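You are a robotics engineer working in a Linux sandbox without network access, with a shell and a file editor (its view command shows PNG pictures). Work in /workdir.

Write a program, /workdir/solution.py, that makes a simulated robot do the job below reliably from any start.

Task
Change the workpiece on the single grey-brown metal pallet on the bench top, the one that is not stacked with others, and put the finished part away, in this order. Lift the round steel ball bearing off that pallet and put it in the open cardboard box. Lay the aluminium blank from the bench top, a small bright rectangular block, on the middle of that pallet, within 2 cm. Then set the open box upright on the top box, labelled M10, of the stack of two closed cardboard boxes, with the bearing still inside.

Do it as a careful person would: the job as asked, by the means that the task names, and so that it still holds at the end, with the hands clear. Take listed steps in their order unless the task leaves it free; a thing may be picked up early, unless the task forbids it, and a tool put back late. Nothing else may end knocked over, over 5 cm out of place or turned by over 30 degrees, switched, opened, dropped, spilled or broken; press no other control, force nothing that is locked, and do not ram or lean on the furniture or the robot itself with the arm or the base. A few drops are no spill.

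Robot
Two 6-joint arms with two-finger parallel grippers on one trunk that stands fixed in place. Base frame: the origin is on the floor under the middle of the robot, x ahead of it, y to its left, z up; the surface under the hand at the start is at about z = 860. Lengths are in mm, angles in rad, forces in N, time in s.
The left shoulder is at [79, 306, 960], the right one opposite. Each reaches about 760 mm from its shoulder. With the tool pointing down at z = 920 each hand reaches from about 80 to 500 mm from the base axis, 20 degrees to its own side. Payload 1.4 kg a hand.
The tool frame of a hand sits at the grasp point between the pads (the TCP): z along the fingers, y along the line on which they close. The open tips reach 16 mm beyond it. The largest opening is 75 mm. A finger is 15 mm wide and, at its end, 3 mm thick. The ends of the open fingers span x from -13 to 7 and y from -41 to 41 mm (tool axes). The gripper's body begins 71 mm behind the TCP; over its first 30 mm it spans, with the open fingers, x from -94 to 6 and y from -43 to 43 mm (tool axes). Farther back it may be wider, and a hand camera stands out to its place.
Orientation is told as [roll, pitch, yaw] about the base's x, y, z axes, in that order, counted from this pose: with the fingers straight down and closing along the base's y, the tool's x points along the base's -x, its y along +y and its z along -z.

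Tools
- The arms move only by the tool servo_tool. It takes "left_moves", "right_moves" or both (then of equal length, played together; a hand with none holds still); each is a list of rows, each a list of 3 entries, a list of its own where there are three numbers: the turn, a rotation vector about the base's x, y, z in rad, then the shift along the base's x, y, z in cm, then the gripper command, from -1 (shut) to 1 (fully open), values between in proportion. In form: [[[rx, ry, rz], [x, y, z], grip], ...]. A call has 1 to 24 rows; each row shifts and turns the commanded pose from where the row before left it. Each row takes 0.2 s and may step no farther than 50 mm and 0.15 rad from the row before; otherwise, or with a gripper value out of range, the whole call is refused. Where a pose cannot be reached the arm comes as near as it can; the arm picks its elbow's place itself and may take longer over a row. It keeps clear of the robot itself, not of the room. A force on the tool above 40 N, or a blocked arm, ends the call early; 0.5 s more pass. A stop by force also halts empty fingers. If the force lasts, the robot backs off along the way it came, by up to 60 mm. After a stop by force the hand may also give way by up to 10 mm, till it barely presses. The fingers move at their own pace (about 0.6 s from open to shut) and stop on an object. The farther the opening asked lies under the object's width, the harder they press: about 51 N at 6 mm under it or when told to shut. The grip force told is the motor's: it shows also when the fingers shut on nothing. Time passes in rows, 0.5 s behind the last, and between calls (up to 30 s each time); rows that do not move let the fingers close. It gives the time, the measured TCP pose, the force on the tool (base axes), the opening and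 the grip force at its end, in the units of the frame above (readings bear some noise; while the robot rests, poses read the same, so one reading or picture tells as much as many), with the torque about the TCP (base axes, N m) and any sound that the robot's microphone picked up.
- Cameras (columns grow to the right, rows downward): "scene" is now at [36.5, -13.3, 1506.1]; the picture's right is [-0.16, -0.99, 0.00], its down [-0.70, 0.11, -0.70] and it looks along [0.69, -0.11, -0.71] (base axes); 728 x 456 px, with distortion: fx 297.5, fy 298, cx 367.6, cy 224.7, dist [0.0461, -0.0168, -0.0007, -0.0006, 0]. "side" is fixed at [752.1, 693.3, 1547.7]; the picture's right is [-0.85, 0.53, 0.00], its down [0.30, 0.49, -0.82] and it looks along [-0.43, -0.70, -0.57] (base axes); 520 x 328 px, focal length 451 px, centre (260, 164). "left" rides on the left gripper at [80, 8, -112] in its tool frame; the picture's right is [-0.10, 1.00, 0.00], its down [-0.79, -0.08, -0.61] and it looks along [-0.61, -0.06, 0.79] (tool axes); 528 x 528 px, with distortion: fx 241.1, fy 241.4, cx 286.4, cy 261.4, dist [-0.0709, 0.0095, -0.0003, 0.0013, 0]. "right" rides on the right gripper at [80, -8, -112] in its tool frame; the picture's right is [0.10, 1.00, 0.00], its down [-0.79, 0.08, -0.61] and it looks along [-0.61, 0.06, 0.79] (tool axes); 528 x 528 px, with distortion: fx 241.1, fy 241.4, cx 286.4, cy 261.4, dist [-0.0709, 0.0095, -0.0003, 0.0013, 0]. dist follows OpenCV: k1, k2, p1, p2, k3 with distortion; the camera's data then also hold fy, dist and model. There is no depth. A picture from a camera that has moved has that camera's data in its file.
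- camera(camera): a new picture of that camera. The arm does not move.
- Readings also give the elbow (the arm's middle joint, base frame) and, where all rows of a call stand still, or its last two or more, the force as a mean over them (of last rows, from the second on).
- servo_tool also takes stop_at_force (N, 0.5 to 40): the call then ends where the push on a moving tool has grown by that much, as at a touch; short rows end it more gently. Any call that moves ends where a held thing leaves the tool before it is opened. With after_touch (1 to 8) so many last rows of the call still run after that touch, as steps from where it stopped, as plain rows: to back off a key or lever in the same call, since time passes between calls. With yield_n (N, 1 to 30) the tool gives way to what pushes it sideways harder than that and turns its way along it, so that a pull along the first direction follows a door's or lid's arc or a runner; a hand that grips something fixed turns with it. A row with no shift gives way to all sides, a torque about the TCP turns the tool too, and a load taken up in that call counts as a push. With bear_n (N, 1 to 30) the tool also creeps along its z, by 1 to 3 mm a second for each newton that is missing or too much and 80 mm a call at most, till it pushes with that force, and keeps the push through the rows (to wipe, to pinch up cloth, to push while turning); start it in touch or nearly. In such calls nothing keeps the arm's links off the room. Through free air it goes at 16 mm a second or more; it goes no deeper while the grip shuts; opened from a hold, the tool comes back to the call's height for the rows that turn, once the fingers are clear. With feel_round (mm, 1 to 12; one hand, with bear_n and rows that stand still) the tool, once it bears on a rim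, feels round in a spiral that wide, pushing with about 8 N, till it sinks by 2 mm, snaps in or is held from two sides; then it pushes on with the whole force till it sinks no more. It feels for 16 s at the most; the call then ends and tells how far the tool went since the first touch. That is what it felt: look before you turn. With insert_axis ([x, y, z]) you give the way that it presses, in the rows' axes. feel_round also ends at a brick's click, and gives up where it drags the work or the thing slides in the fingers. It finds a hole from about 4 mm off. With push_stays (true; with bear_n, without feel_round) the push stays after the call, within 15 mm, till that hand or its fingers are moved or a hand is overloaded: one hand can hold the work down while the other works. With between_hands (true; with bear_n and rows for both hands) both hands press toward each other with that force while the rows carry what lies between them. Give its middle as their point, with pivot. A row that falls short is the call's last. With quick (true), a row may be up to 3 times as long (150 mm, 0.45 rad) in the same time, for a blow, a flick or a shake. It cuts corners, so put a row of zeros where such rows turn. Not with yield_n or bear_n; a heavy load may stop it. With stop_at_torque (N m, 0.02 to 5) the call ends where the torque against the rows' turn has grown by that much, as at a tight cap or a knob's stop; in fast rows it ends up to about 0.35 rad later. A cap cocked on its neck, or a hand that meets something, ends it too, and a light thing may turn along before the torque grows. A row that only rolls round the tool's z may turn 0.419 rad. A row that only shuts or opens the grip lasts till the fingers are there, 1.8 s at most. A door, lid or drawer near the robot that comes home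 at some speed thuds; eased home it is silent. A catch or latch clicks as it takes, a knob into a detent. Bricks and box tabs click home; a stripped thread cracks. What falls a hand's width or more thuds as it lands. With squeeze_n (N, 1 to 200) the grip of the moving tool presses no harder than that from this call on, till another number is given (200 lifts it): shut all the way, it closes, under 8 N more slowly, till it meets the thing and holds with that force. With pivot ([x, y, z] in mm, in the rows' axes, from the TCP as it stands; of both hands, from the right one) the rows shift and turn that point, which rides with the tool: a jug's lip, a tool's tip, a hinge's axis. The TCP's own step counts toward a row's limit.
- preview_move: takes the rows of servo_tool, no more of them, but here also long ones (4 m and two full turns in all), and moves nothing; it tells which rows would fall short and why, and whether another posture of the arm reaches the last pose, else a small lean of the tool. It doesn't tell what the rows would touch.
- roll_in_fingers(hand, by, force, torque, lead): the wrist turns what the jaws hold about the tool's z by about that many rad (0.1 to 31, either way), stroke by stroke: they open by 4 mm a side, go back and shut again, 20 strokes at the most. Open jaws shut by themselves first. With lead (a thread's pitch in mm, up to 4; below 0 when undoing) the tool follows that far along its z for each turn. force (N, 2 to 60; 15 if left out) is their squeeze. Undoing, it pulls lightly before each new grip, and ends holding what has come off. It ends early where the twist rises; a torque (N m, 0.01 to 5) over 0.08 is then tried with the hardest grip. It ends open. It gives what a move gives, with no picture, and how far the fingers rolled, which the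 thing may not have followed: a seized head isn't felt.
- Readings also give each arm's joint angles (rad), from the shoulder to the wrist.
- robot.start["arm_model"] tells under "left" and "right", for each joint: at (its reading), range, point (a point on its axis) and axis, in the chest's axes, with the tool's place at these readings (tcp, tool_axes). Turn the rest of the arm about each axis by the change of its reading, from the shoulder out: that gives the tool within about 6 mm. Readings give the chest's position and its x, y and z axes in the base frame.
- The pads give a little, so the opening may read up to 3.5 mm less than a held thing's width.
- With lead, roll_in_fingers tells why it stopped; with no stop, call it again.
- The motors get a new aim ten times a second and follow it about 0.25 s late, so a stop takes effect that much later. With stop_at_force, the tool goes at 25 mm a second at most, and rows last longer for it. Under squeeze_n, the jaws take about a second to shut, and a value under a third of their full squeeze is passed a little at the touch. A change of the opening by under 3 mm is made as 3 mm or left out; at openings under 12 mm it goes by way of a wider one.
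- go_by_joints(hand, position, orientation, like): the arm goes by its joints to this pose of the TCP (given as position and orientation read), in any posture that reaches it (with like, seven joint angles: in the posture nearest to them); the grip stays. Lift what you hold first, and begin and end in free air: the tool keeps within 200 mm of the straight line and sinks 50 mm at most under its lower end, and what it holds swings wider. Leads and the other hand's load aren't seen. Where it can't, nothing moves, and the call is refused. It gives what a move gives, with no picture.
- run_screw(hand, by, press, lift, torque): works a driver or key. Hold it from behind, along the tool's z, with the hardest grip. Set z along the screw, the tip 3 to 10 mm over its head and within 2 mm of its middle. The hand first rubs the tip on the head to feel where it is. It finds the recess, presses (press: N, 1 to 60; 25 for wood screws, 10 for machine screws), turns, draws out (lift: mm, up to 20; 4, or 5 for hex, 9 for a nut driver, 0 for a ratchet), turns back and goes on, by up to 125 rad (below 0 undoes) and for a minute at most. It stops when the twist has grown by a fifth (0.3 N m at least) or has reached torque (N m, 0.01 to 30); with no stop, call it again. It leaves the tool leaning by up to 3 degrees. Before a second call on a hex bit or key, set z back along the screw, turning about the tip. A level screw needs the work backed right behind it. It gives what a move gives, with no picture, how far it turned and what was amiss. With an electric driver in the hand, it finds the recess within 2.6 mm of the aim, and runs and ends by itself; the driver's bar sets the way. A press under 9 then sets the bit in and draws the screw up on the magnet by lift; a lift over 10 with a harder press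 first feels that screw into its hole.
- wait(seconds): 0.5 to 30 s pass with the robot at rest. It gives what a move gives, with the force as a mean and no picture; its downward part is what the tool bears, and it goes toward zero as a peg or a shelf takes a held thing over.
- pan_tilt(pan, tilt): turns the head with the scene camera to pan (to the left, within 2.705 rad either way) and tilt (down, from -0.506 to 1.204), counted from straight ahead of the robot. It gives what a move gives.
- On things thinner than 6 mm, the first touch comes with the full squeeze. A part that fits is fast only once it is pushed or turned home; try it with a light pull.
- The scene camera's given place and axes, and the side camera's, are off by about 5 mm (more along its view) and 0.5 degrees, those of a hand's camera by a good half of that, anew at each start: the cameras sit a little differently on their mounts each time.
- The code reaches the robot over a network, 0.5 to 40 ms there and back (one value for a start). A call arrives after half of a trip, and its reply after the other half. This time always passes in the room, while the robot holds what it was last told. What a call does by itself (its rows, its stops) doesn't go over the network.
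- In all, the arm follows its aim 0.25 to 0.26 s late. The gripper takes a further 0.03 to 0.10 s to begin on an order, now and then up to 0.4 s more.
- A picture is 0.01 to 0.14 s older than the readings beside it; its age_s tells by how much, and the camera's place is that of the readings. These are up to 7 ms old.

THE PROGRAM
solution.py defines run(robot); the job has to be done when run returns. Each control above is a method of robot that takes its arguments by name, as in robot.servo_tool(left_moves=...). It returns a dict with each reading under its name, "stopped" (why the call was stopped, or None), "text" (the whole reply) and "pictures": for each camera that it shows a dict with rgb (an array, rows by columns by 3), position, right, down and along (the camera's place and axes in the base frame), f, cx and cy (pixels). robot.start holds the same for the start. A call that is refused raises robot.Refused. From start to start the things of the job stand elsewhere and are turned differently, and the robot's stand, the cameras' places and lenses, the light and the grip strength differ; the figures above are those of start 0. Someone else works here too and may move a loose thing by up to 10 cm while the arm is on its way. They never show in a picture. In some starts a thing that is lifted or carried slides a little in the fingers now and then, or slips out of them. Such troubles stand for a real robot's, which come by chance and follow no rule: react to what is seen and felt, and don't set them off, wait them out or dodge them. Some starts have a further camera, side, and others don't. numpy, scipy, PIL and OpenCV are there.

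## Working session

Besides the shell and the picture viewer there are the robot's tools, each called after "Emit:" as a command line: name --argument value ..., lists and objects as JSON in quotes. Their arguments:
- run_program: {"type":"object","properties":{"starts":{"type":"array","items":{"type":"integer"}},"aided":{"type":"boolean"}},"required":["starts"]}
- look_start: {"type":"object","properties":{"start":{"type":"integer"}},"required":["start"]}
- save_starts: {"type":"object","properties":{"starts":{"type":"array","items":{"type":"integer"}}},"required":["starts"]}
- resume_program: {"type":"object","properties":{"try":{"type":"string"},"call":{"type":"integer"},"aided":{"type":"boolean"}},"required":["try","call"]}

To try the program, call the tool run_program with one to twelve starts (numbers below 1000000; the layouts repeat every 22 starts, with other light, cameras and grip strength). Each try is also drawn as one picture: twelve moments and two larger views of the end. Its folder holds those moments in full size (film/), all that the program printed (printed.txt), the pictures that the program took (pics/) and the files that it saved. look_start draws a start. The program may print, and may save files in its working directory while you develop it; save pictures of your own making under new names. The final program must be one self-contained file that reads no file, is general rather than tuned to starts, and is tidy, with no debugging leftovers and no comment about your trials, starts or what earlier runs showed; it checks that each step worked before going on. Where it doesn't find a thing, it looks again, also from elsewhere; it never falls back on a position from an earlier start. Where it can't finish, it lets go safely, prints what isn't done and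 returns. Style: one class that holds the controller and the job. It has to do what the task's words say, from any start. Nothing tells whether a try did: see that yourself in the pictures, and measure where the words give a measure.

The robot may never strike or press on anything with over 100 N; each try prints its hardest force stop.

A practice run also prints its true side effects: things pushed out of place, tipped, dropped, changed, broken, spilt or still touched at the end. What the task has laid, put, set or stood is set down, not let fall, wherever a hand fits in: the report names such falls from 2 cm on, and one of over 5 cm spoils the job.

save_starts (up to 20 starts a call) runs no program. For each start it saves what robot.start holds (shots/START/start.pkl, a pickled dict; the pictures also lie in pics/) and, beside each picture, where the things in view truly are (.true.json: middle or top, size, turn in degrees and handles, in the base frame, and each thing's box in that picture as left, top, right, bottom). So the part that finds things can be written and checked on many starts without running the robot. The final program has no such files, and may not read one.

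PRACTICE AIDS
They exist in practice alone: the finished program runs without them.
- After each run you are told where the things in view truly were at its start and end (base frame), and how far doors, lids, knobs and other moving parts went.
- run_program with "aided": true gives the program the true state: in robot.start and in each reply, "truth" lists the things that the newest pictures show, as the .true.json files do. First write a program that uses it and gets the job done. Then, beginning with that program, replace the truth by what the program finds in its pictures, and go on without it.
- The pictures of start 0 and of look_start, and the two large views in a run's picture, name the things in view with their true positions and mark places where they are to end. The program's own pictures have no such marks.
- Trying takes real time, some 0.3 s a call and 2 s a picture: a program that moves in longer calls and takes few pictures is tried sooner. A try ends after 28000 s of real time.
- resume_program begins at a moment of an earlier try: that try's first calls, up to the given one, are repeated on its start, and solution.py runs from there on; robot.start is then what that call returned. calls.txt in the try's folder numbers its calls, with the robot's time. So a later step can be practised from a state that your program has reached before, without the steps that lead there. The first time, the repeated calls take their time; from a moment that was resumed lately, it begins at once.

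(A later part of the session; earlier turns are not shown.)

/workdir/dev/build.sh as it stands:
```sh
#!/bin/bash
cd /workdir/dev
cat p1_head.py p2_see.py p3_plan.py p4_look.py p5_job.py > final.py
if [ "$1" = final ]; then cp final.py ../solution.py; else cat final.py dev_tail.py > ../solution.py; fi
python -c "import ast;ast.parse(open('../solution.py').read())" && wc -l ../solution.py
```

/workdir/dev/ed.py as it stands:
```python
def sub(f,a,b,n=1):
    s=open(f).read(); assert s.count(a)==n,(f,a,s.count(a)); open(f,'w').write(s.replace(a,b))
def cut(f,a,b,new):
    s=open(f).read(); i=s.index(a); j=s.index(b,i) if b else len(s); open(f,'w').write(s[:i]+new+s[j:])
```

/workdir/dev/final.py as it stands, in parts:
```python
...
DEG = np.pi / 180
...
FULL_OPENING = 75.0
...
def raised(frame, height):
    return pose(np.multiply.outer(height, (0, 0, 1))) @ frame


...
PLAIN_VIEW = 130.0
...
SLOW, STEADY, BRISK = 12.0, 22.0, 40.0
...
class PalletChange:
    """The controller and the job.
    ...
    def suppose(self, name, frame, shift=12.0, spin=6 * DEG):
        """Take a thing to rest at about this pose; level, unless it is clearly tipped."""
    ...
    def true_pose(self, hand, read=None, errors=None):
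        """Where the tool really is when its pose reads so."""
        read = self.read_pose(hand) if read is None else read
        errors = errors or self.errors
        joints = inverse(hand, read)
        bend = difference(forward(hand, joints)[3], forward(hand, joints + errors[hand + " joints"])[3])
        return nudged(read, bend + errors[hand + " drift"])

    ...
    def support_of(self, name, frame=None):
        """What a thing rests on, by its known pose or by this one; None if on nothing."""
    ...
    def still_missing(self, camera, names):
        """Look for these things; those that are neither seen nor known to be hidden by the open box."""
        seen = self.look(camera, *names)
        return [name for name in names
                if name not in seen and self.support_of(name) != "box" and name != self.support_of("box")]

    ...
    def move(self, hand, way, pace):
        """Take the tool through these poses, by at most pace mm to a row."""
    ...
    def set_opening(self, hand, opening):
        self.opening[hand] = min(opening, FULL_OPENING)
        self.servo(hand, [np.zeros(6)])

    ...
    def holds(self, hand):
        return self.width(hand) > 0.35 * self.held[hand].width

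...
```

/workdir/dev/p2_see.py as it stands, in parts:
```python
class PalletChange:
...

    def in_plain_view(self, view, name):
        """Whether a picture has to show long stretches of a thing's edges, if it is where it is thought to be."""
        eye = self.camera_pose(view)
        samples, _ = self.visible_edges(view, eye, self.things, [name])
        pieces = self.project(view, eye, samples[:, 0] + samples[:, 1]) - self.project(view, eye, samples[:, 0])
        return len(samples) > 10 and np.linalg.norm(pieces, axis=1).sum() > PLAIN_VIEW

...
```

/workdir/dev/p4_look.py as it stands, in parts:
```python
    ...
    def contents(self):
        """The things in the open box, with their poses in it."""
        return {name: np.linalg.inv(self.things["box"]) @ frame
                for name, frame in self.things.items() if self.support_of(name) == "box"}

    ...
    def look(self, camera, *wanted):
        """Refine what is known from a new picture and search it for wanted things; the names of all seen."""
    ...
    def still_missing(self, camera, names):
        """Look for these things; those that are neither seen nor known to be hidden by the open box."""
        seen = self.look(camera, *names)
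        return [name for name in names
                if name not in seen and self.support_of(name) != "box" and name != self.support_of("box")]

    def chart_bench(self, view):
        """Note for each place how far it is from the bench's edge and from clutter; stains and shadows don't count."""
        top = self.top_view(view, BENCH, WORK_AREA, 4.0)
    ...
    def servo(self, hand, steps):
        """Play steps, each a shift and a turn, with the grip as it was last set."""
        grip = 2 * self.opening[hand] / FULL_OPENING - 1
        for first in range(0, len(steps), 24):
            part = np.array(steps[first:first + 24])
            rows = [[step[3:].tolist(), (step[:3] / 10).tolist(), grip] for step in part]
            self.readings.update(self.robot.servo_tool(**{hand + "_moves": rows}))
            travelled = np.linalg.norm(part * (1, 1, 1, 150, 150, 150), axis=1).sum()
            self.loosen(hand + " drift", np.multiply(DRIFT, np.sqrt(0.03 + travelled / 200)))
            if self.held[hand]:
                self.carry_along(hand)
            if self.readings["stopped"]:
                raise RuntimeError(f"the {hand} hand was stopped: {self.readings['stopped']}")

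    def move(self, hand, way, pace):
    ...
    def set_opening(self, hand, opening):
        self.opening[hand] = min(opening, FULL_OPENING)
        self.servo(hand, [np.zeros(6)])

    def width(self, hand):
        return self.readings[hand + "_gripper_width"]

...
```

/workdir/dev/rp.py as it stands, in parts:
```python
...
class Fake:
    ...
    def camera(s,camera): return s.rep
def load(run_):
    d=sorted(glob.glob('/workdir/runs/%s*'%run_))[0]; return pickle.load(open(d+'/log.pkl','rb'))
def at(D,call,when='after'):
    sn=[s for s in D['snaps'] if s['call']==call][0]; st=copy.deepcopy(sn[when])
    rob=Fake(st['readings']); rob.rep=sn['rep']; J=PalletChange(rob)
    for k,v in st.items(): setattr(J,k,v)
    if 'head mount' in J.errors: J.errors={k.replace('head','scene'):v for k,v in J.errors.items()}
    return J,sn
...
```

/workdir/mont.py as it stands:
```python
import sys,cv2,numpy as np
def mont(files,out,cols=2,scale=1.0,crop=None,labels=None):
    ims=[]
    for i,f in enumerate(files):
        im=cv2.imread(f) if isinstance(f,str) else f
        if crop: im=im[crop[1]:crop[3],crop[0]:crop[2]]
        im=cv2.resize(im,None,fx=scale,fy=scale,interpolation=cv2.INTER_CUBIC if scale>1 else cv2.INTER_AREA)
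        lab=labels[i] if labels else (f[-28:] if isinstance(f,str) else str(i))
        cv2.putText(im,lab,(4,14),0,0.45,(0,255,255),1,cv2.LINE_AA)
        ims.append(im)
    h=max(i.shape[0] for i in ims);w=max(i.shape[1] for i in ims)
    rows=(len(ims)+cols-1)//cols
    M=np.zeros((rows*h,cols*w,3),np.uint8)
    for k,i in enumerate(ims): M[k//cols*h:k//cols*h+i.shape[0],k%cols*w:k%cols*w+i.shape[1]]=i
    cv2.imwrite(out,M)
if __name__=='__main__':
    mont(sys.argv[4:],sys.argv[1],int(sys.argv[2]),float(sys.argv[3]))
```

```bash
cd /workdir/dev && python - <<'E'
from ed import sub
sub('p4_look.py','''            if self.readings["stopped"]:
                raise RuntimeError(f"the {hand} hand was stopped: {self.readings['stopped']}")
''','''            trouble = self.readings["stopped"]
            if not trouble and self.held[hand] and not self.holds(hand):
                trouble = "its fingers are empty"
            if trouble:
                # The opening tells what is still held only once the fingers have come to rest.
                self.readings.update(self.robot.wait(seconds=1.0))
                raise RuntimeError(f"the {hand} hand was stopped: {trouble}")
''')
sub('p4_look.py','''        self.opening[hand] = min(opening, FULL_OPENING)
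        self.servo(hand, [np.zeros(6)])
''','''        """Open or shut the fingers; where something keeps them from opening, they ease off it."""
        before, self.opening[hand] = self.width(hand), min(opening, FULL_OPENING)
        self.servo(hand, [np.zeros(6)])
        if self.width(hand) < self.opening[hand] - 6:
            self.opening[hand] = min(before + 5, FULL_OPENING)
            self.servo(hand, [np.zeros(6)])
            raise RuntimeError(f"the {hand} hand's fingers don't open")
''')
sub('p4_look.py','''        seen = self.look(camera, *names)
        return [name for name in names
''','''        seen = self.look(camera, *names)
        for name in set(self.contents()) & set(names) - seen:
            if self.in_plain_view(self.view, name, PLAIN_VIEW / 2):
                del self.things[name]
        return [name for name in names
''')
sub('p2_see.py','''    def in_plain_view(self, view, name):''','''    def in_plain_view(self, view, name, least=PLAIN_VIEW):''')
sub('p2_see.py','''.sum() > PLAIN_VIEW''','''.sum() > least''')
E
./build.sh; cat fault.sh dev_fault.py
```

```text
1794 ../solution.py
#!/bin/bash
# fault.sh layout=kind:rule ...
cd /workdir/dev; ./build.sh; cat dev_fault.py >> ../solution.py
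python - "$@" >> ../solution.py <<'P'
import sys; sys.path.insert(0,'/workdir'); from lib0 import truth
F={}
for a in sys.argv[1:]:
    s,f=a.split('='); c=[t for t in truth(int(s)) if t['name']=='packing box'][0]['centre']; F[(int(c[0]),int(c[1]))]=f
print('FAULTS =',F)
P
tail -1 ../solution.py


# ---- development only: own faults, to exercise the recovery
def edge_of(s, other, F):
    q = inward(s.things[other], F[None, :3, 3])[0]
    return (np.abs(q[:2]) - np.array(SIZES[other][:2]) / 2).max()

RULES = {
    'boxhigh': ('box', lambda s, F: F[2, 3] > 1000),
    'boxshift': ('box', lambda s, F: np.linalg.norm((F - s.held_now.home)[:2, 3]) > 30),
    'boxover': ('box', lambda s, F: F[2, 3] > 1000 and np.linalg.norm((F - s.things['top box'])[:2, 3]) < 35),
    'gap': ('bearing', lambda s, F: edge_of(s, 'pallet', F) > 30),
    'bedge': ('bearing', lambda s, F: edge_of(s, 'pallet', F) > 8),
    'brim': ('bearing', lambda s, F: edge_of(s, 'box', F) < 8),
    'kedge': ('blank', lambda s, F: edge_of(s, 'pallet', F) < 10),
}
for _d in range(-30, 31):
    RULES['bedge%d' % _d] = ('bearing', lambda s, F, d=_d: edge_of(s, 'pallet', F) > d)
    RULES['brim%d' % _d] = ('bearing', lambda s, F, d=_d: edge_of(s, 'box', F) < d)
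    RULES['kedge%d' % _d] = ('blank', lambda s, F, d=_d: edge_of(s, 'pallet', F) < d)
_move = PalletChange.move


def study(s, hand, name):
    s.free_hand(hand); s.park(hand)
    place = s.things.pop(name); s.note('PLACE', place[:3, 3])
    s.look('scene')
    for h in ('right', 'left'):
        s.travel(h, s.plan_peer(h, place)); s.look(h); s.snaps[-1]['place'] = place; s.snaps[-1]['name'] = name
        if h == 'right': s.park(h)
    print([t for t in s.robot.last_pic['truth'] if NAMES.get(t['name']) == name])
    raise KeyError('study done')


def faulty_move(s, hand, way, pace):
    held = s.held_now = s.held[hand]
    if not hasattr(s, 'fault'):
        t = truth_of(s.robot.start)['box']['centre']
        s.fault = FAULTS.get((int(t[0]), int(t[1]))); s.note('FAULT', s.fault)
    if held and s.fault:
        kind, rule = s.fault.split(':'); name, test = RULES[rule]
        if held.name == name:
            poses = [s.true_pose(hand)] + list(way)
            for i, (a, b) in enumerate(zip(poses, poses[1:])):
                for p in line(a, b, 30):
                    if test(s, p @ held.grip):
                        s.fault = None
                        _move(s, hand, list(way[:i]) + [p], pace); s.settle(hand, p, 4.0)
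                        if kind in ('drop', 'study'):
                            s.opening[hand] = min(held.width + 16, 75); s.servo(hand, [np.zeros(6)] * 4)
                            s.set_opening(hand, 0.0)
                        if kind == 'study':
                            study(s, hand, name)
                        raise Setback('own fault')
    _move(s, hand, way, pace)


Dev.move = faulty_move
```

```bash
cd /workdir/dev && cat > /tmp/t_empty.py <<'E'
import sys,json; sys.path.insert(0,'/workdir/dev')
from rp import *
D=load('020_start2012')
J,sn=at(D,122,'after')
print(J.support_of('bearing'), J.things['box'][:3,3])
for f in ('141_scene','182_scene'):
    J,sn=at(D,122,'after')
    meta=json.load(open('/workdir/runs/019_start2012/pics/%s.json'%f))
    pic=dict(sn['rep']['pictures']['scene']); pic['rgb']=cv2.imread('/workdir/runs/019_start2012/pics/%s.png'%f)[...,::-1].copy()
    J.robot.rep={'pictures':{'scene':pic}}
    for n,fr in list(J.things.items()): J.suppose(n,fr,5.0,2*DEG)
    print(f,J.still_missing('scene',['top box','box','pallet','blank','bearing']), J.support_of('bearing'))
E
python /tmp/t_empty.py
cat final.py > ../solution.py; cat >> ../solution.py <<'E'


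def run(robot):
    J = PalletChange(robot); J.opening["right"] = 0.0; J.opening["left"] = 44.0
    print(J.width("right"))
    try:
        J.set_opening("right", 63.8)
    except RuntimeError as e:
        print("caught", e)
    print(J.width("right"))
    J.move("right", [raised(J.true_pose("right"), 100.0)], SLOW)
    print([(t["name"], t["centre"]) for t in robot.camera(camera="scene")["truth"] if "bearing" in t["name"]])
E
```

```text
box [497.83  17.53 860.91]
141_scene [] box
182_scene ['bearing'] None
```

Emit:
resume_program --try "019_start2012" --call 149 --aided true

```text
start 2012: the program ran to its end; ended at 248 s after 4 calls; force stops 0; side effects: bearing was dropped, not set down; ball bearing was let fall 10 cm into its place; picture: runs/022_start2012/film.png
truly, at the start (base frame, mm): ball bearing middle [520.0, -220.0, 899.0], turned 0.0 degrees; packing box middle [557.0, 81.0, 900.0], turned 91.0 degrees; aluminium blank middle [386.0, -66.0, 870.0], turned -7.0 degrees; pallet middle [511.0, -220.0, 876.0], turned 0.0 degrees; stud box middle [530.0, 320.0, 965.0], turned 0.0 degrees; stud box middle [530.0, 320.0, 895.0], turned 90.0 degrees; dowel pin middle [670.0, -300.0, 895.0], turned 0.0 degrees; dowel block middle [670.0, -300.0, 875.0], turned -90.0 degrees; dowel pin middle [670.0, -255.0, 895.0], turned 0.0 degrees; left bench drawer middle [533.0, 553.0, 711.0], slid to 0.0 (shut 0.0, open 380.0); right bench drawer middle [533.0, -553.0, 711.0], slid to 0.0 (shut 0.0, open 380.0); dowel pin middle [700.0, -200.0, 887.0], turned 0.0 degrees; middle bench drawer middle [533.0, 0.0, 711.0], slid to 0.0 (shut 0.0, open 380.0); job card middle [690.0, -530.0, 860.0], turned -90.0 degrees
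truly, at the end (base frame, mm): ball bearing middle [482.0, 63.0, 871.0], turned 58.0 degrees; packing box middle [489.0, 64.0, 900.0], turned 180.0 degrees; aluminium blank middle [386.0, -66.0, 870.0], turned -7.0 degrees; pallet middle [511.0, -220.0, 876.0], turned 0.0 degrees; stud box middle [530.0, 320.0, 965.0], turned 0.0 degrees; middle bench drawer middle [533.0, 0.0, 711.0], slid to 0.0 (shut 0.0, open 380.0); stud box middle [530.0, 320.0, 895.0], turned 90.0 degrees; dowel pin middle [700.0, -200.0, 887.0], turned 0.0 degrees; dowel pin middle [670.0, -255.0, 895.0], turned 0.0 degrees; dowel pin middle [670.0, -300.0, 895.0], turned 0.0 degrees; dowel block middle [670.0, -300.0, 875.0], turned -90.0 degrees; oiling sponge middle [810.0, -178.0, 875.0]; heater switch middle [910.0, 142.0, 905.0], turned to 0.0 degrees (shut 0.0, open 90.0)
truly, parts that move: left bench drawer slides from 0 (shut) to 380 (open) mm: 0 at the start, 0 to 0 on the way, 0 at the end; right bench drawer slides from 0 (shut) to 380 (open) mm: 0 at the start, 0 to 0 on the way, 0 at the end; middle bench drawer slides from 0 (shut) to 380 (open) mm: 0 at the start, 0 to 0 on the way, 0 at the end; heater switch turns from 0 (shut) to 90 (open) degrees: 0 at the start, 0 to 0 on the way, 0 at the end
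0.0
caught the right hand's fingers don't open
5.9
[('ball bearing', [482.0, 63.0, 871.0])]
```

```bash
cd /workdir/dev && ./build.sh
```

```text
1794 ../solution.py
```

Emit:
run_program --starts '[2012,2006,1023,1032,153,167,8,17,5,1]' --aided true

```text
start 2012: the program ran to its end; ended at 266 s after 187 calls; force stops 0; side effects: none; picture: runs/023_start2012/film.png
truly, at the start (base frame, mm): ball bearing middle [520.0, -220.0, 899.0], turned 0.0 degrees; packing box middle [557.0, 81.0, 900.0], turned 91.0 degrees; aluminium blank middle [386.0, -66.0, 870.0], turned -7.0 degrees; pallet middle [511.0, -220.0, 876.0], turned 0.0 degrees; stud box middle [530.0, 320.0, 965.0], turned 0.0 degrees; stud box middle [530.0, 320.0, 895.0], turned 90.0 degrees; dowel pin middle [670.0, -300.0, 895.0], turned 0.0 degrees; dowel block middle [670.0, -300.0, 875.0], turned -90.0 degrees; dowel pin middle [670.0, -255.0, 895.0], turned 0.0 degrees; left bench drawer middle [533.0, 553.0, 711.0], slid to 0.0 (shut 0.0, open 380.0); right bench drawer middle [533.0, -553.0, 711.0], slid to 0.0 (shut 0.0, open 380.0); dowel pin middle [700.0, -200.0, 887.0], turned 0.0 degrees; middle bench drawer middle [533.0, 0.0, 711.0], slid to 0.0 (shut 0.0, open 380.0); job card middle [690.0, -530.0, 860.0], turned -90.0 degrees
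truly, at the end (base frame, mm): ball bearing middle [530.0, 321.0, 1011.0], turned 104.0 degrees; packing box middle [529.0, 321.0, 1040.0], turned -180.0 degrees; aluminium blank middle [521.0, -219.0, 902.0], turned 10.0 degrees; pallet middle [511.0, -220.0, 876.0], turned 0.0 degrees; stud box middle [530.0, 320.0, 965.0], turned 0.0 degrees; stud box middle [530.0, 320.0, 895.0], turned 90.0 degrees
truly, parts that move: left bench drawer slides from 0 (shut) to 380 (open) mm: 0 at the start, 0 to 0 on the way, 0 at the end; right bench drawer slides from 0 (shut) to 380 (open) mm: 0 at the start, 0 to 0 on the way, 0 at the end; middle bench drawer slides from 0 (shut) to 380 (open) mm: 0 at the start, 0 to 0 on the way, 0 at the end; heater switch turns from 0 (shut) to 90 (open) degrees: 0 at the start, 0 to 0 on the way, 0 at the end; bench scale tare button slides from 0 (shut) to 2 (open) mm: -0 at the start, -0 to -0 on the way, -0 at the end; gauge lifting handle slides from 0 (shut) to 42 (open) mm: -0 at the start, -0 to -0 on the way, -0 at the end
Setback: the right hand doesn't see the bearing where it was
The job is done.

start 2006: the program ran to its end; ended at 378 s after 263 calls; force stops 0; side effects: none; picture: runs/023_start2006/film.png
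truly, at the start (base frame, mm): ball bearing middle [570.0, -270.0, 899.0], turned 0.0 degrees; packing box middle [607.0, 11.0, 900.0], turned 96.0 degrees; aluminium blank middle [437.0, -64.0, 870.0], turned 137.0 degrees; pallet middle [561.0, -270.0, 876.0], turned 0.0 degrees; stud box middle [580.0, 270.0, 965.0], turned 0.0 degrees; stud box middle [580.0, 270.0, 895.0], turned 90.0 degrees; dowel pin middle [720.0, -305.0, 895.0], turned 0.0 degrees; dowel pin middle [720.0, -350.0, 895.0], turned 0.0 degrees; dowel block middle [720.0, -350.0, 875.0], turned -90.0 degrees; dowel pin middle [750.0, -250.0, 887.0], turned 0.0 degrees; middle bench drawer middle [583.0, -50.0, 711.0], slid to 0.0 (shut 0.0, open 380.0); left bench drawer middle [583.0, 503.0, 711.0], slid to 0.0 (shut 0.0, open 380.0); right bench drawer middle [583.0, -603.0, 711.0], slid to 0.0 (shut 0.0, open 380.0); job card middle [740.0, -580.0, 860.0], turned -90.0 degrees
truly, at the end (base frame, mm): ball bearing middle [585.0, 269.0, 1011.0], turned 102.0 degrees; packing box middle [584.0, 270.0, 1040.0], turned 180.0 degrees; aluminium blank middle [570.0, -270.0, 902.0], turned -177.0 degrees; pallet middle [561.0, -270.0, 876.0], turned 0.0 degrees; stud box middle [580.0, 270.0, 965.0], turned 0.0 degrees
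truly, parts that move: middle bench drawer slides from 0 (shut) to 380 (open) mm: 0 at the start, 0 to 0 on the way, 0 at the end; left bench drawer slides from 0 (shut) to 380 (open) mm: 0 at the start, 0 to 0 on the way, 0 at the end; right bench drawer slides from 0 (shut) to 380 (open) mm: 0 at the start, 0 to 0 on the way, 0 at the end; heater switch turns from 0 (shut) to 90 (open) degrees: 0 at the start, 0 to 0 on the way, 0 at the end; cell stop button slides from 0 (shut) to 6 (open) mm: 0 at the start, 0 to 0 on the way, 0 at the end; reset button slides from 0 (shut) to 4 (open) mm: -0 at the start, -0 to -0 on the way, -0 at the end; bench scale tare button slides from 0 (shut) to 2 (open) mm: -0 at the start, -0 to -0 on the way, -0 at the end; gauge lifting handle slides from 0 (shut) to 42 (open) mm: -0 at the start, -0 to -0 on the way, -0 at the end
Setback: the box isn't where it was
Setback: the right hand was stopped: stopped in row 1 (right hand): the held thing left the tool; the commanded pose is now the measured one
Setback: the right hand was stopped: stopped in row 6 (right hand): the held thing left the tool; the commanded pose is now the measured one
Setback: the right hand was stopped: stopped in row 6 (right hand): the held thing left the tool; the commanded pose is now the measured one
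The job is done.

start 1023: the program ran to its end; ended at 319 s after 201 calls; force stops 0; side effects: none; picture: runs/023_start1023/film.png
truly, at the start (base frame, mm): ball bearing middle [520.0, -220.0, 899.0], turned 0.0 degrees; packing box middle [620.0, 47.0, 900.0], turned 13.0 degrees; aluminium blank middle [437.0, -11.0, 870.0], turned 155.0 degrees; pallet middle [511.0, -220.0, 876.0], turned 0.0 degrees; stud box middle [530.0, 320.0, 965.0], turned 0.0 degrees; stud box middle [530.0, 320.0, 895.0], turned 90.0 degrees; dowel pin middle [670.0, -300.0, 895.0], turned 0.0 degrees; dowel block middle [670.0, -300.0, 875.0], turned -90.0 degrees; dowel pin middle [670.0, -255.0, 895.0], turned 0.0 degrees; left bench drawer middle [533.0, 553.0, 711.0], slid to 0.0 (shut 0.0, open 380.0); right bench drawer middle [533.0, -553.0, 711.0], slid to 0.0 (shut 0.0, open 380.0); dowel pin middle [700.0, -200.0, 887.0], turned 0.0 degrees; middle bench drawer middle [533.0, 0.0, 711.0], slid to 0.0 (shut 0.0, open 380.0); job card middle [690.0, -530.0, 860.0], turned -90.0 degrees
truly, at the end (base frame, mm): ball bearing middle [528.0, 321.0, 1011.0], turned 84.0 degrees; packing box middle [530.0, 322.0, 1040.0], turned 0.0 degrees; aluminium blank middle [521.0, -222.0, 902.0], turned -170.0 degrees; pallet middle [511.0, -220.0, 876.0], turned 0.0 degrees; stud box middle [530.0, 320.0, 965.0], turned 0.0 degrees; stud box middle [530.0, 320.0, 895.0], turned 90.0 degrees
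truly, parts that move: left bench drawer slides from 0 (shut) to 380 (open) mm: 0 at the start, 0 to 0 on the way, 0 at the end; right bench drawer slides from 0 (shut) to 380 (open) mm: 0 at the start, 0 to 0 on the way, 0 at the end; middle bench drawer slides from 0 (shut) to 380 (open) mm: 0 at the start, 0 to 0 on the way, 0 at the end; heater switch turns from 0 (shut) to 90 (open) degrees: 0 at the start, 0 to 0 on the way, 0 at the end; cell stop button slides from 0 (shut) to 6 (open) mm: 0 at the start, 0 to 0 on the way, 0 at the end; gauge lifting handle slides from 0 (shut) to 42 (open) mm: -0 at the start, -0 to -0 on the way, -0 at the end
Setback: the blank isn't where it was
Setback: the right hand was stopped: stopped in row 6 (right hand): the held thing left the tool; the commanded pose is now the measured one
The job is done.

start 1032: the program ran to its end; ended at 241 s after 167 calls; force stops 0; side effects: none; picture: runs/023_start1032/film.png
truly, at the start (base frame, mm): ball bearing middle [520.0, -270.0, 899.0], turned 0.0 degrees; packing box middle [659.0, 0.0, 900.0], turned 68.0 degrees; aluminium blank middle [395.0, -109.0, 870.0], turned 172.0 degrees; pallet middle [511.0, -270.0, 876.0], turned 0.0 degrees; stud box middle [530.0, 270.0, 965.0], turned 0.0 degrees; stud box middle [530.0, 270.0, 895.0], turned 90.0 degrees; left bench drawer middle [533.0, 503.0, 711.0], slid to 0.0 (shut 0.0, open 380.0); dowel pin middle [670.0, -305.0, 895.0], turned 0.0 degrees; dowel pin middle [670.0, -350.0, 895.0], turned 0.0 degrees; dowel block middle [670.0, -350.0, 875.0], turned -90.0 degrees; middle bench drawer middle [533.0, -50.0, 711.0], slid to 0.0 (shut 0.0, open 380.0); dowel pin middle [700.0, -250.0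, 887.0], turned 0.0 degrees; right bench drawer middle [533.0, -603.0, 711.0], slid to 0.0 (shut 0.0, open 380.0)
truly, at the end (base frame, mm): ball bearing middle [530.0, 299.0, 1011.0], turned 101.0 degrees; packing box middle [528.0, 274.0, 1040.0], turned -179.0 degrees; aluminium blank middle [517.0, -272.0, 902.0], turned -177.0 degrees; pallet middle [511.0, -270.0, 876.0], turned 0.0 degrees; stud box middle [530.0, 270.0, 965.0], turned 0.0 degrees; stud box middle [530.0, 270.0, 895.0], turned 90.0 degrees
truly, parts that move: left bench drawer slides from 0 (shut) to 380 (open) mm: 0 at the start, 0 to 0 on the way, 0 at the end; middle bench drawer slides from 0 (shut) to 380 (open) mm: 0 at the start, 0 to 0 on the way, 0 at the end; right bench drawer slides from 0 (shut) to 380 (open) mm: 0 at the start, 0 to 0 on the way, 0 at the end; heater switch turns from 0 (shut) to 90 (open) degrees: 0 at the start, 0 to 0 on the way, 0 at the end; cell stop button slides from 0 (shut) to 6 (open) mm: 0 at the start, 0 to 0 on the way, 0 at the end; gauge lifting handle slides from 0 (shut) to 42 (open) mm: -0 at the start, -0 to -0 on the way, -0 at the end
Setback: the bearing isn't where it was
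The job is done.

start 153: the program ran to its end; ended at 287 s after 188 calls; force stops 0; side effects: none; picture: runs/023_start153/film.png
truly, at the start (base frame, mm): ball bearing middle [470.0, -270.0, 899.0], turned 0.0 degrees; packing box middle [550.0, 59.0, 900.0], turned -2.0 degrees; aluminium blank middle [436.0, -121.0, 870.0], turned -63.0 degrees; pallet middle [461.0, -270.0, 876.0], turned 0.0 degrees; stud box middle [480.0, 270.0, 965.0], turned 0.0 degrees; dowel pin middle [620.0, -305.0, 895.0], turned 0.0 degrees; dowel pin middle [620.0, -350.0, 895.0], turned 0.0 degrees; dowel block middle [620.0, -350.0, 875.0], turned -90.0 degrees; stud box middle [480.0, 270.0, 895.0], turned 90.0 degrees; dowel pin middle [650.0, -250.0, 887.0], turned 0.0 degrees; middle bench drawer middle [483.0, -50.0, 711.0], slid to 0.0 (shut 0.0, open 380.0); right bench drawer middle [483.0, -603.0, 711.0], slid to 0.0 (shut 0.0, open 380.0); left bench drawer middle [483.0, 503.0, 711.0], slid to 0.0 (shut 0.0, open 380.0); job card middle [640.0, -580.0, 860.0], turned -90.0 degrees; oil pad tin middle [750.0, -340.0, 869.0], turned -90.0 degrees
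truly, at the end (base frame, mm): ball bearing middle [483.0, 272.0, 1011.0], turned 80.0 degrees; packing box middle [482.0, 272.0, 1040.0], turned 1.0 degrees; aluminium blank middle [466.0, -268.0, 902.0], turned 4.0 degrees; pallet middle [461.0, -270.0, 876.0], turned 0.0 degrees; stud box middle [480.0, 270.0, 965.0], turned 0.0 degrees; stud box middle [480.0, 270.0, 895.0], turned 90.0 degrees
truly, parts that move: middle bench drawer slides from 0 (shut) to 380 (open) mm: 0 at the start, 0 to 0 on the way, 0 at the end; right bench drawer slides from 0 (shut) to 380 (open) mm: 0 at the start, 0 to 0 on the way, 0 at the end; left bench drawer slides from 0 (shut) to 380 (open) mm: 0 at the start, 0 to 0 on the way, 0 at the end; heater switch turns from 0 (shut) to 90 (open) degrees: 0 at the start, 0 to 0 on the way, 0 at the end; cell stop button slides from 0 (shut) to 6 (open) mm: 0 at the start, 0 to 0 on the way, 0 at the end; gauge lifting handle slides from 0 (shut) to 42 (open) mm: -0 at the start, -0 to -0 on the way, -0 at the end
The job is done.

start 167: the program ran to its end; ended at 242 s after 157 calls; force stops 0; side effects: none; picture: runs/023_start167/film.png
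truly, at the start (base frame, mm): ball bearing middle [570.0, -270.0, 899.0], turned 0.0 degrees; packing box middle [713.0, 18.0, 900.0], turned 91.0 degrees; aluminium blank middle [432.0, -89.0, 870.0], turned 106.0 degrees; pallet middle [561.0, -270.0, 876.0], turned 0.0 degrees; stud box middle [580.0, 270.0, 965.0], turned 0.0 degrees; stud box middle [580.0, 270.0, 895.0], turned 90.0 degrees; dowel pin middle [720.0, -305.0, 895.0], turned 0.0 degrees; dowel pin middle [720.0, -350.0, 895.0], turned 0.0 degrees; dowel block middle [720.0, -350.0, 875.0], turned -90.0 degrees; middle bench drawer middle [583.0, -50.0, 711.0], slid to 0.0 (shut 0.0, open 380.0); dowel pin middle [750.0, -250.0, 887.0], turned 0.0 degrees; left bench drawer middle [583.0, 503.0, 711.0], slid to 0.0 (shut 0.0, open 380.0); right bench drawer middle [583.0, -603.0, 711.0], slid to 0.0 (shut 0.0, open 380.0); job card middle [740.0, -580.0, 860.0], turned -90.0 degrees
truly, at the end (base frame, mm): ball bearing middle [579.0, 293.0, 1011.0], turned 84.0 degrees; packing box middle [578.0, 271.0, 1040.0], turned 172.0 degrees; aluminium blank middle [568.0, -270.0, 902.0], turned 93.0 degrees; pallet middle [561.0, -270.0, 876.0], turned 0.0 degrees; stud box middle [580.0, 270.0, 965.0], turned 0.0 degrees
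truly, parts that move: middle bench drawer slides from 0 (shut) to 380 (open) mm: 0 at the start, 0 to 0 on the way, 0 at the end; left bench drawer slides from 0 (shut) to 380 (open) mm: 0 at the start, 0 to 0 on the way, 0 at the end; right bench drawer slides from 0 (shut) to 380 (open) mm: 0 at the start, 0 to 0 on the way, 0 at the end; heater switch turns from 0 (shut) to 90 (open) degrees: 0 at the start, 0 to 0 on the way, 0 at the end; gauge lifting handle slides from 0 (shut) to 42 (open) mm: -0 at the start, -0 to -0 on the way, -0 at the end; cell stop button slides from 0 (shut) to 6 (open) mm: 0 at the start, 0 to 0 on the way, 0 at the end; reset button slides from 0 (shut) to 4 (open) mm: -0 at the start, -0 to -0 on the way, -0 at the end; bench scale tare button slides from 0 (shut) to 2 (open) mm: -0 at the start, -0 to -0 on the way, -0 at the end
The job is done.

start 8: the program ran to its end; ended at 353 s after 232 calls; force stops 0; side effects: none; picture: runs/023_start8/film.png
truly, at the start (base frame, mm): ball bearing middle [520.0, -220.0, 899.0], turned 0.0 degrees; packing box middle [614.0, 98.0, 900.0], turned -166.0 degrees; aluminium blank middle [417.0, -12.0, 870.0], turned 122.0 degrees; pallet middle [511.0, -220.0, 876.0], turned 0.0 degrees; stud box middle [530.0, 320.0, 965.0], turned 0.0 degrees; stud box middle [530.0, 320.0, 895.0], turned 90.0 degrees; dowel pin middle [670.0, -300.0, 895.0], turned 0.0 degrees; dowel block middle [670.0, -300.0, 875.0], turned -90.0 degrees; dowel pin middle [670.0, -255.0, 895.0], turned 0.0 degrees; right bench drawer middle [533.0, -553.0, 711.0], slid to 0.0 (shut 0.0, open 380.0); left bench drawer middle [533.0, 553.0, 711.0], slid to 0.0 (shut 0.0, open 380.0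); dowel pin middle [700.0, -200.0, 887.0], turned 0.0 degrees; middle bench drawer middle [533.0, 0.0, 711.0], slid to 0.0 (shut 0.0, open 380.0); job card middle [690.0, -530.0, 860.0], turned -90.0 degrees
truly, at the end (base frame, mm): ball bearing middle [533.0, 348.0, 1011.0], turned 69.0 degrees; packing box middle [533.0, 322.0, 1040.0], turned -180.0 degrees; aluminium blank middle [515.0, -219.0, 902.0], turned -171.0 degrees; pallet middle [511.0, -220.0, 876.0], turned 0.0 degrees; stud box middle [530.0, 320.0, 965.0], turned 0.0 degrees; stud box middle [530.0, 320.0, 895.0], turned 90.0 degrees
truly, parts that move: right bench drawer slides from 0 (shut) to 380 (open) mm: 0 at the start, 0 to 0 on the way, 0 at the end; left bench drawer slides from 0 (shut) to 380 (open) mm: 0 at the start, 0 to 0 on the way, 0 at the end; middle bench drawer slides from 0 (shut) to 380 (open) mm: 0 at the start, 0 to 0 on the way, 0 at the end; heater switch turns from 0 (shut) to 90 (open) degrees: 0 at the start, 0 to 0 on the way, 0 at the end; gauge lifting handle slides from 0 (shut) to 42 (open) mm: -0 at the start, -0 to -0 on the way, -0 at the end
Setback: the right hand was stopped: stopped in row 6 (right hand): the held thing left the tool; the commanded pose is now the measured one
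The job is done.

start 17: the program ran to its end; ended at 242 s after 179 calls; force stops 0; side effects: none; picture: runs/023_start17/film.png
truly, at the start (base frame, mm): ball bearing middle [520.0, -220.0, 899.0], turned 0.0 degrees; packing box middle [658.0, 33.0, 900.0], turned 103.0 degrees; aluminium blank middle [379.0, 21.0, 870.0], turned -90.0 degrees; pallet middle [511.0, -220.0, 876.0], turned 0.0 degrees; stud box middle [530.0, 320.0, 965.0], turned 0.0 degrees; stud box middle [530.0, 320.0, 895.0], turned 90.0 degrees; dowel pin middle [670.0, -300.0, 895.0], turned 0.0 degrees; dowel block middle [670.0, -300.0, 875.0], turned -90.0 degrees; dowel pin middle [670.0, -255.0, 895.0], turned 0.0 degrees; right bench drawer middle [533.0, -553.0, 711.0], slid to 0.0 (shut 0.0, open 380.0); left bench drawer middle [533.0, 553.0, 711.0], slid to 0.0 (shut 0.0, open 380.0); dowel pin middle [700.0, -200.0, 887.0], turned 0.0 degrees; middle bench drawer middle [533.0, 0.0, 711.0], slid to 0.0 (shut 0.0, open 380.0); job card middle [690.0, -530.0, 860.0], turned -90.0 degrees
truly, at the end (base frame, mm): ball bearing middle [530.0, 321.0, 1011.0], turned 95.0 degrees; packing box middle [528.0, 321.0, 1040.0], turned -180.0 degrees; aluminium blank middle [517.0, -219.0, 902.0], turned -80.0 degrees; pallet middle [511.0, -220.0, 876.0], turned 0.0 degrees; stud box middle [530.0, 320.0, 965.0], turned 0.0 degrees; stud box middle [530.0, 320.0, 895.0], turned 90.0 degrees
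truly, parts that move: right bench drawer slides from 0 (shut) to 380 (open) mm: 0 at the start, 0 to 0 on the way, 0 at the end; left bench drawer slides from 0 (shut) to 380 (open) mm: 0 at the start, 0 to 0 on the way, 0 at the end; middle bench drawer slides from 0 (shut) to 380 (open) mm: 0 at the start, 0 to 0 on the way, 0 at the end; heater switch turns from 0 (shut) to 90 (open) degrees: 0 at the start, 0 to 0 on the way, 0 at the end; cell stop button slides from 0 (shut) to 6 (open) mm: 0 at the start, 0 to 0 on the way, 0 at the end; gauge lifting handle slides from 0 (shut) to 42 (open) mm: -0 at the start, -0 to -0 on the way, -0 at the end; reset button slides from 0 (shut) to 4 (open) mm: -0 at the start, -0 to -0 on the way, -0 at the end
The job is done.

start 5: the program ran to its end; ended at 182 s after 119 calls; force stops 0; side effects: none; picture: runs/023_start5/film.png
truly, at the start (base frame, mm): ball bearing middle [470.0, -320.0, 899.0], turned 0.0 degrees; packing box middle [561.0, -24.0, 900.0], turned -60.0 degrees; aluminium blank middle [336.0, -161.0, 870.0], turned 124.0 degrees; pallet middle [461.0, -320.0, 876.0], turned 0.0 degrees; stud box middle [480.0, 220.0, 965.0], turned 0.0 degrees; left bench drawer middle [483.0, 453.0, 711.0], slid to 0.0 (shut 0.0, open 380.0); stud box middle [480.0, 220.0, 895.0], turned 90.0 degrees; sanding block middle [630.0, 580.0, 875.0], turned -80.0 degrees; dowel pin middle [620.0, -355.0, 895.0], turned 0.0 degrees; middle bench drawer middle [483.0, -100.0, 711.0], slid to 0.0 (shut 0.0, open 380.0); dowel pin middle [620.0, -400.0, 895.0], turned 0.0 degrees; dowel block middle [620.0, -400.0, 875.0], turned -90.0 degrees; dowel pin middle [650.0, -300.0, 887.0], turned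 0.0 degrees; steel plate middle [655.0, 720.0, 870.0], turned 0.0 degrees; marker start button middle [782.0, 530.0, 900.0], slid to -0.0 (shut 0.0, open 4.0); right bench drawer middle [483.0, -653.0, 711.0], slid to 0.0 (shut 0.0, open 380.0)
truly, at the end (base frame, mm): ball bearing middle [475.0, 255.0, 1011.0], turned 84.0 degrees; packing box middle [479.0, 222.0, 1040.0], turned 1.0 degrees; aluminium blank middle [467.0, -321.0, 902.0], turned 176.0 degrees; pallet middle [461.0, -320.0, 876.0], turned 0.0 degrees; stud box middle [480.0, 220.0, 965.0], turned 0.0 degrees; stud box middle [480.0, 220.0, 895.0], turned 90.0 degrees
truly, parts that move: left bench drawer slides from 0 (shut) to 380 (open) mm: 0 at the start, 0 to 0 on the way, 0 at the end; middle bench drawer slides from 0 (shut) to 380 (open) mm: 0 at the start, 0 to 0 on the way, 0 at the end; marker start button slides from 0 (shut) to 4 (open) mm: -0 at the start, -0 to -0 on the way, -0 at the end; right bench drawer slides from 0 (shut) to 380 (open) mm: 0 at the start, 0 to 0 on the way, 0 at the end; bench scale tare button slides from 0 (shut) to 2 (open) mm: -0 at the start, -0 to -0 on the way, -0 at the end; heater switch turns from 0 (shut) to 90 (open) degrees: 0 at the start, 0 to 0 on the way, 0 at the end; cell stop button slides from 0 (shut) to 6 (open) mm: 0 at the start, 0 to 0 on the way, 0 at the end; gauge lifting handle slides from 0 (shut) to 42 (open) mm: -0 at the start, -0 to -0 on the way, -0 at the end
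The job is done.

start 1: the program ran to its end; ended at 268 s after 188 calls; force stops 0; side effects: none; picture: runs/023_start1/film.png
truly, at the start (base frame, mm): ball bearing middle [520.0, -220.0, 899.0], turned 0.0 degrees; packing box middle [571.0, 32.0, 900.0], turned -19.0 degrees; aluminium blank middle [391.0, 69.0, 870.0], turned 51.0 degrees; pallet middle [511.0, -220.0, 876.0], turned 0.0 degrees; stud box middle [530.0, 320.0, 965.0], turned 0.0 degrees; stud box middle [530.0, 320.0, 895.0], turned 90.0 degrees; dowel pin middle [670.0, -300.0, 895.0], turned 0.0 degrees; dowel block middle [670.0, -300.0, 875.0], turned -90.0 degrees; dowel pin middle [670.0, -255.0, 895.0], turned 0.0 degrees; right bench drawer middle [533.0, -553.0, 711.0], slid to 0.0 (shut 0.0, open 380.0); left bench drawer middle [533.0, 553.0, 711.0], slid to 0.0 (shut 0.0, open 380.0); dowel pin middle [700.0, -200.0, 887.0], turned 0.0 degrees; middle bench drawer middle [533.0, 0.0, 711.0], slid to 0.0 (shut 0.0, open 380.0); job card middle [690.0, -530.0, 860.0], turned -90.0 degrees
truly, at the end (base frame, mm): ball bearing middle [538.0, 368.0, 1011.0], turned 81.0 degrees; packing box middle [533.0, 321.0, 1040.0], turned 0.0 degrees; aluminium blank middle [525.0, -220.0, 902.0], turned 8.0 degrees; pallet middle [511.0, -220.0, 876.0], turned 0.0 degrees; stud box middle [530.0, 320.0, 965.0], turned 0.0 degrees; stud box middle [530.0, 320.0, 895.0], turned 90.0 degrees
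truly, parts that move: right bench drawer slides from 0 (shut) to 380 (open) mm: 0 at the start, 0 to 0 on the way, 0 at the end; left bench drawer slides from 0 (shut) to 380 (open) mm: 0 at the start, 0 to 0 on the way, 0 at the end; middle bench drawer slides from 0 (shut) to 380 (open) mm: 0 at the start, 0 to 0 on the way, 0 at the end; heater switch turns from 0 (shut) to 90 (open) degrees: 0 at the start, 0 to 0 on the way, 0 at the end; bench scale tare button slides from 0 (shut) to 2 (open) mm: -0 at the start, -0 to -0 on the way, -0 at the end; gauge lifting handle slides from 0 (shut) to 42 (open) mm: -0 at the start, -0 to -0 on the way, -0 at the end
Setback: the bearing isn't where it was
The job is done.
```

```bash
cd /workdir/dev && python t_sb.py 023 | cut -c1-220; python t_health.py 023 | cut -c1-200; cat t_sb.py | head -30
```

```text
ns/023_start1 61 the bearing isn't where it was {'bearing': array([ 59., -16.])}
      61 117.2 look right ('bearing',) | fin 0.87/434 box 0.84/550 pal 0.96/589 bea 0.22/312 ; fin 0.87/434 box 0.90/555 pal 0.96/590 ; fin 0.87/434 bea 0.93/201 ; fin 0.87/434 box 0.90/567 pal 0.98/536 be
023_start1023 21 the blank isn't where it was {'blank': array([-36., -64.])}
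      21 82.3 look right ('blank',) | fin 0.90/413 box 0.90/598 pal 0.89/314 bla 0.00/363 ; fin 0.90/413 box 0.90/598 pal 0.89/314 ; fin 0.90/413 bla 0.96/483 ; fin 0.90/413 box 0.90/598 pal 0.89/314 bla 0
023_start1032 51 the bearing isn't where it was {'bearing': array([-59.,  21.])}
      51 101.2 look right ('bearing',) | fin 0.87/423 box 0.91/488 pal 0.97/618 bea 0.00/316 ; fin 0.87/423 box 0.91/488 pal 0.97/618 ; fin 0.87/423 bea 0.91/536 ; fin 0.87/423 box 0.91/488 pal 0.97/592 be
023_start2006 19 the box isn't where it was {'box': array([ 89., -24.])}
      19 63.5 look right ('box',) | fin 0.78/410 top 0.95/94 box 0.17/1936 pal 0.98/365 bea 0.93/24 ; fin 0.78/410 top 0.94/88 pal 0.97/365 bea 0.99/24 ; fin 0.78/411 box 0.94/1625 ; fin 0.78/411 top 0.94/
023_start2012 62 the right hand doesn't see the bearing where it wa {'bearing': array([ 57., -53.])}
      62 109.1 look right ('bearing',) MISS ['bearing'] | fin 0.86/411 box 0.95/570 pal 0.98/661 bea 0.06/298 ; fin 0.85/411 box 0.95/570 pal 0.98/661 ; fin 0.86/411 bea 0.39/113 ; fin 0.86/411 bea 0.96/10
023_start1 br!rkT F16 95 setdown tilt 7; 99 OFF 7 [1.3 1.3 7. ] margin 0.24
023_start1023 k!brk!kT F15 98 setdown tilt 16
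023_start1032 br!rkT F15 80 setdown tilt 16
023_start153 kbrkT F14 101 setdown tilt 7
023_start167 brkT F14 64 setdown tilt 15
023_start17 brkT F15 80 setdown tilt 16
023_start2006 b!br!r!rk!kT F16 6 look scene MISS ['bearing']; 8 look scene MISS ['bearing']; 75 OFF 11 [ 2.1 -1.4 10.5] margin 0.32; 81 look scene MISS ['bearing']; 83 look scene MISS ['bearing']; 106
023_start2012 br!rkT F15 62 look right MISS ['bearing']; 94 setdown tilt 8
023_start5 rkT F15 29 setdown tilt 8
023_start8 kbr!rkT F16 140 setdown tilt 14; 214 look scene MISS ['top box']; 225 jump [3.4, 1.1, 4.1]
from rp import *
import re
np.set_printoptions(precision=0,suppress=True,linewidth=170)
for r in sys.argv[1:]:
  for d in sorted(glob.glob('/workdir/runs/%s*'%r)):
    D=pickle.load(open(d+'/log.pkl','rb')); L=open(d+'/notes.txt').read().split('\n')
    for i,l in enumerate(L):
        if 'SETBACK' in l and 'left the tool' not in l:
            c=int(l.split()[0]); a=[s for s in D['snaps'] if s['call']<=c][-1]; b=[s for s in D['snaps'] if s['call']>c and s['camera']=='scene'][0]
            mv={n:(b['after']['things'][n]-a['before']['things'][n])[:2,3] for n in a['before']['things'] if n in b['after']['things']}
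            print(d[-13:],c,l[l.index('SETBACK')+8:][:50],{n:v for n,v in mv.items() if np.abs(v).max()>8}); print('    ',re.sub(' +',' ',L[i-1])[:200])
```

```bash
cd /workdir/dev && grep -n "look scene ('top" ../runs/023_start2006/notes.txt | cut -c1-250 | head -24; grep "look scene ('top" ../runs/023_start8/notes.txt | tail -3 | cut -c1-250; python rp.py 2 1 023_start2006:6,10
```

```text
4:  6  16.9 look scene ('top box', 'box', 'pallet', 'blank', 'bearing') MISS ['bearing'] | 9 fits ; bea 0.83/77 |  6.3s
22: 22  73.9 look scene ('top box', 'box', 'pallet', 'blank', 'bearing')  | top 0.75/386 box 0.80/633 pal 0.83/247 bla 0.73/118 low 0.86/226 bea 0.81/77 |  0.2s
65: 61 121.6 look scene ('top box', 'box', 'pallet', 'blank', 'bearing')  | top 0.76/385 box 0.80/705 pal 0.82/247 bla 0.73/118 low 0.88/226 bea 0.78/77 |  0.2s
89: 81 149.0 look scene ('top box', 'box', 'pallet', 'blank', 'bearing') MISS ['bearing'] | top 0.75/385 box 0.80/705 pal 0.83/247 bla 0.73/118 low 0.88/226 ; bea 0.84/78 |  1.0s
115:106 183.7 look scene ('top box', 'box', 'pallet', 'blank', 'bearing') MISS ['bearing'] | top 0.76/385 box 0.80/706 pal 0.82/247 bla 0.73/118 low 0.88/226 ; bea 0.75/78 |  1.0s
168:156 242.4 look scene ('top box', 'box', 'pallet', 'blank', 'bearing')  | top 0.75/386 box 0.79/706 pal 0.86/248 bla 0.74/118 low 0.87/226 bea 0.90/73 |  0.2s
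195:180 272.9 look scene ('top box', 'box', 'pallet', 'blank', 'bearing')  | top 0.75/386 box 0.79/706 pal 0.86/248 low 0.88/226 bea 0.96/73 ; bla 0.74/118 ; top 0.76/386 box 0.78/706 pal 0.87/248 low 0.88/226 bea 0.96/73 bla 0.74/118 |  3.3s
244:224 329.6 look scene ('top box', 'box', 'pallet', 'blank', 'bearing')  | top 0.75/386 box 0.78/706 pal 0.85/247 low 0.88/226 bea 0.94/73 bla 0.69/109 |  0.2s
262:241 349.4 look scene ('top box',)  | box 0.82/347 ; box 0.82/347 ; top 0.87/113 box 0.82/347 pal 0.87/247 low 0.92/73 bla 0.70/109 |  box[ 4 -1  1] tilt 2/2 top[5 2 0] 0.2s
266:245 354.1 look scene ('top box',)  | box 0.83/378 ; box 0.83/378 ; top 0.79/197 box 0.83/378 pal 0.84/247 low 0.92/201 bla 0.69/109 |  box[6 0 2] top[6 2 0] 0.2s
272:251 362.4 look scene ('top box',)  | box 0.77/212 ; box 0.81/220 ; top 0.75/211 box 0.80/221 pal 0.88/247 low 0.85/226 bla 0.70/109 |  box[6 2 1] top[7 2 0] 0.2s
286:263 377.9 look scene ('top box', 'box', 'pallet', 'blank', 'bearing')  | top 0.77/216 box 0.72/812 pal 0.87/247 low 0.86/231 bla 0.70/109 ; bea 0.89/83 ; top 0.76/216 box 0.73/813 pal 0.86/247 low 0.87/231 bla 0.69/109 bea 0.89/83 |  1.1s
214 327.1 look scene ('top box',) MISS ['top box'] | box 0.64/288 ; box 0.80/282 ; top 0.32/79 box 0.80/282 pal 0.87/306 bla 0.84/135 low 0.94/106 ; box 0.81/278 pal 0.87/306 bla 0.83/135 low 0.94/106 |  box[-4  1  6] tilt 3/3 top[-1  3  0] 1.3s
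218 333.8 look scene ('top box',)  | box 0.73/436 ; box 0.74/434 ; top 0.76/364 box 0.73/436 pal 0.87/306 bla 0.85/135 low 0.92/272 |  box[-2  1  3] top[0 3 0] 0.2s
232 352.5 look scene ('top box', 'box', 'pallet', 'blank', 'bearing')  | top 0.77/275 box 0.73/1037 pal 0.88/306 bla 0.84/135 low 0.92/272 bea 0.97/106 |  0.2s
```

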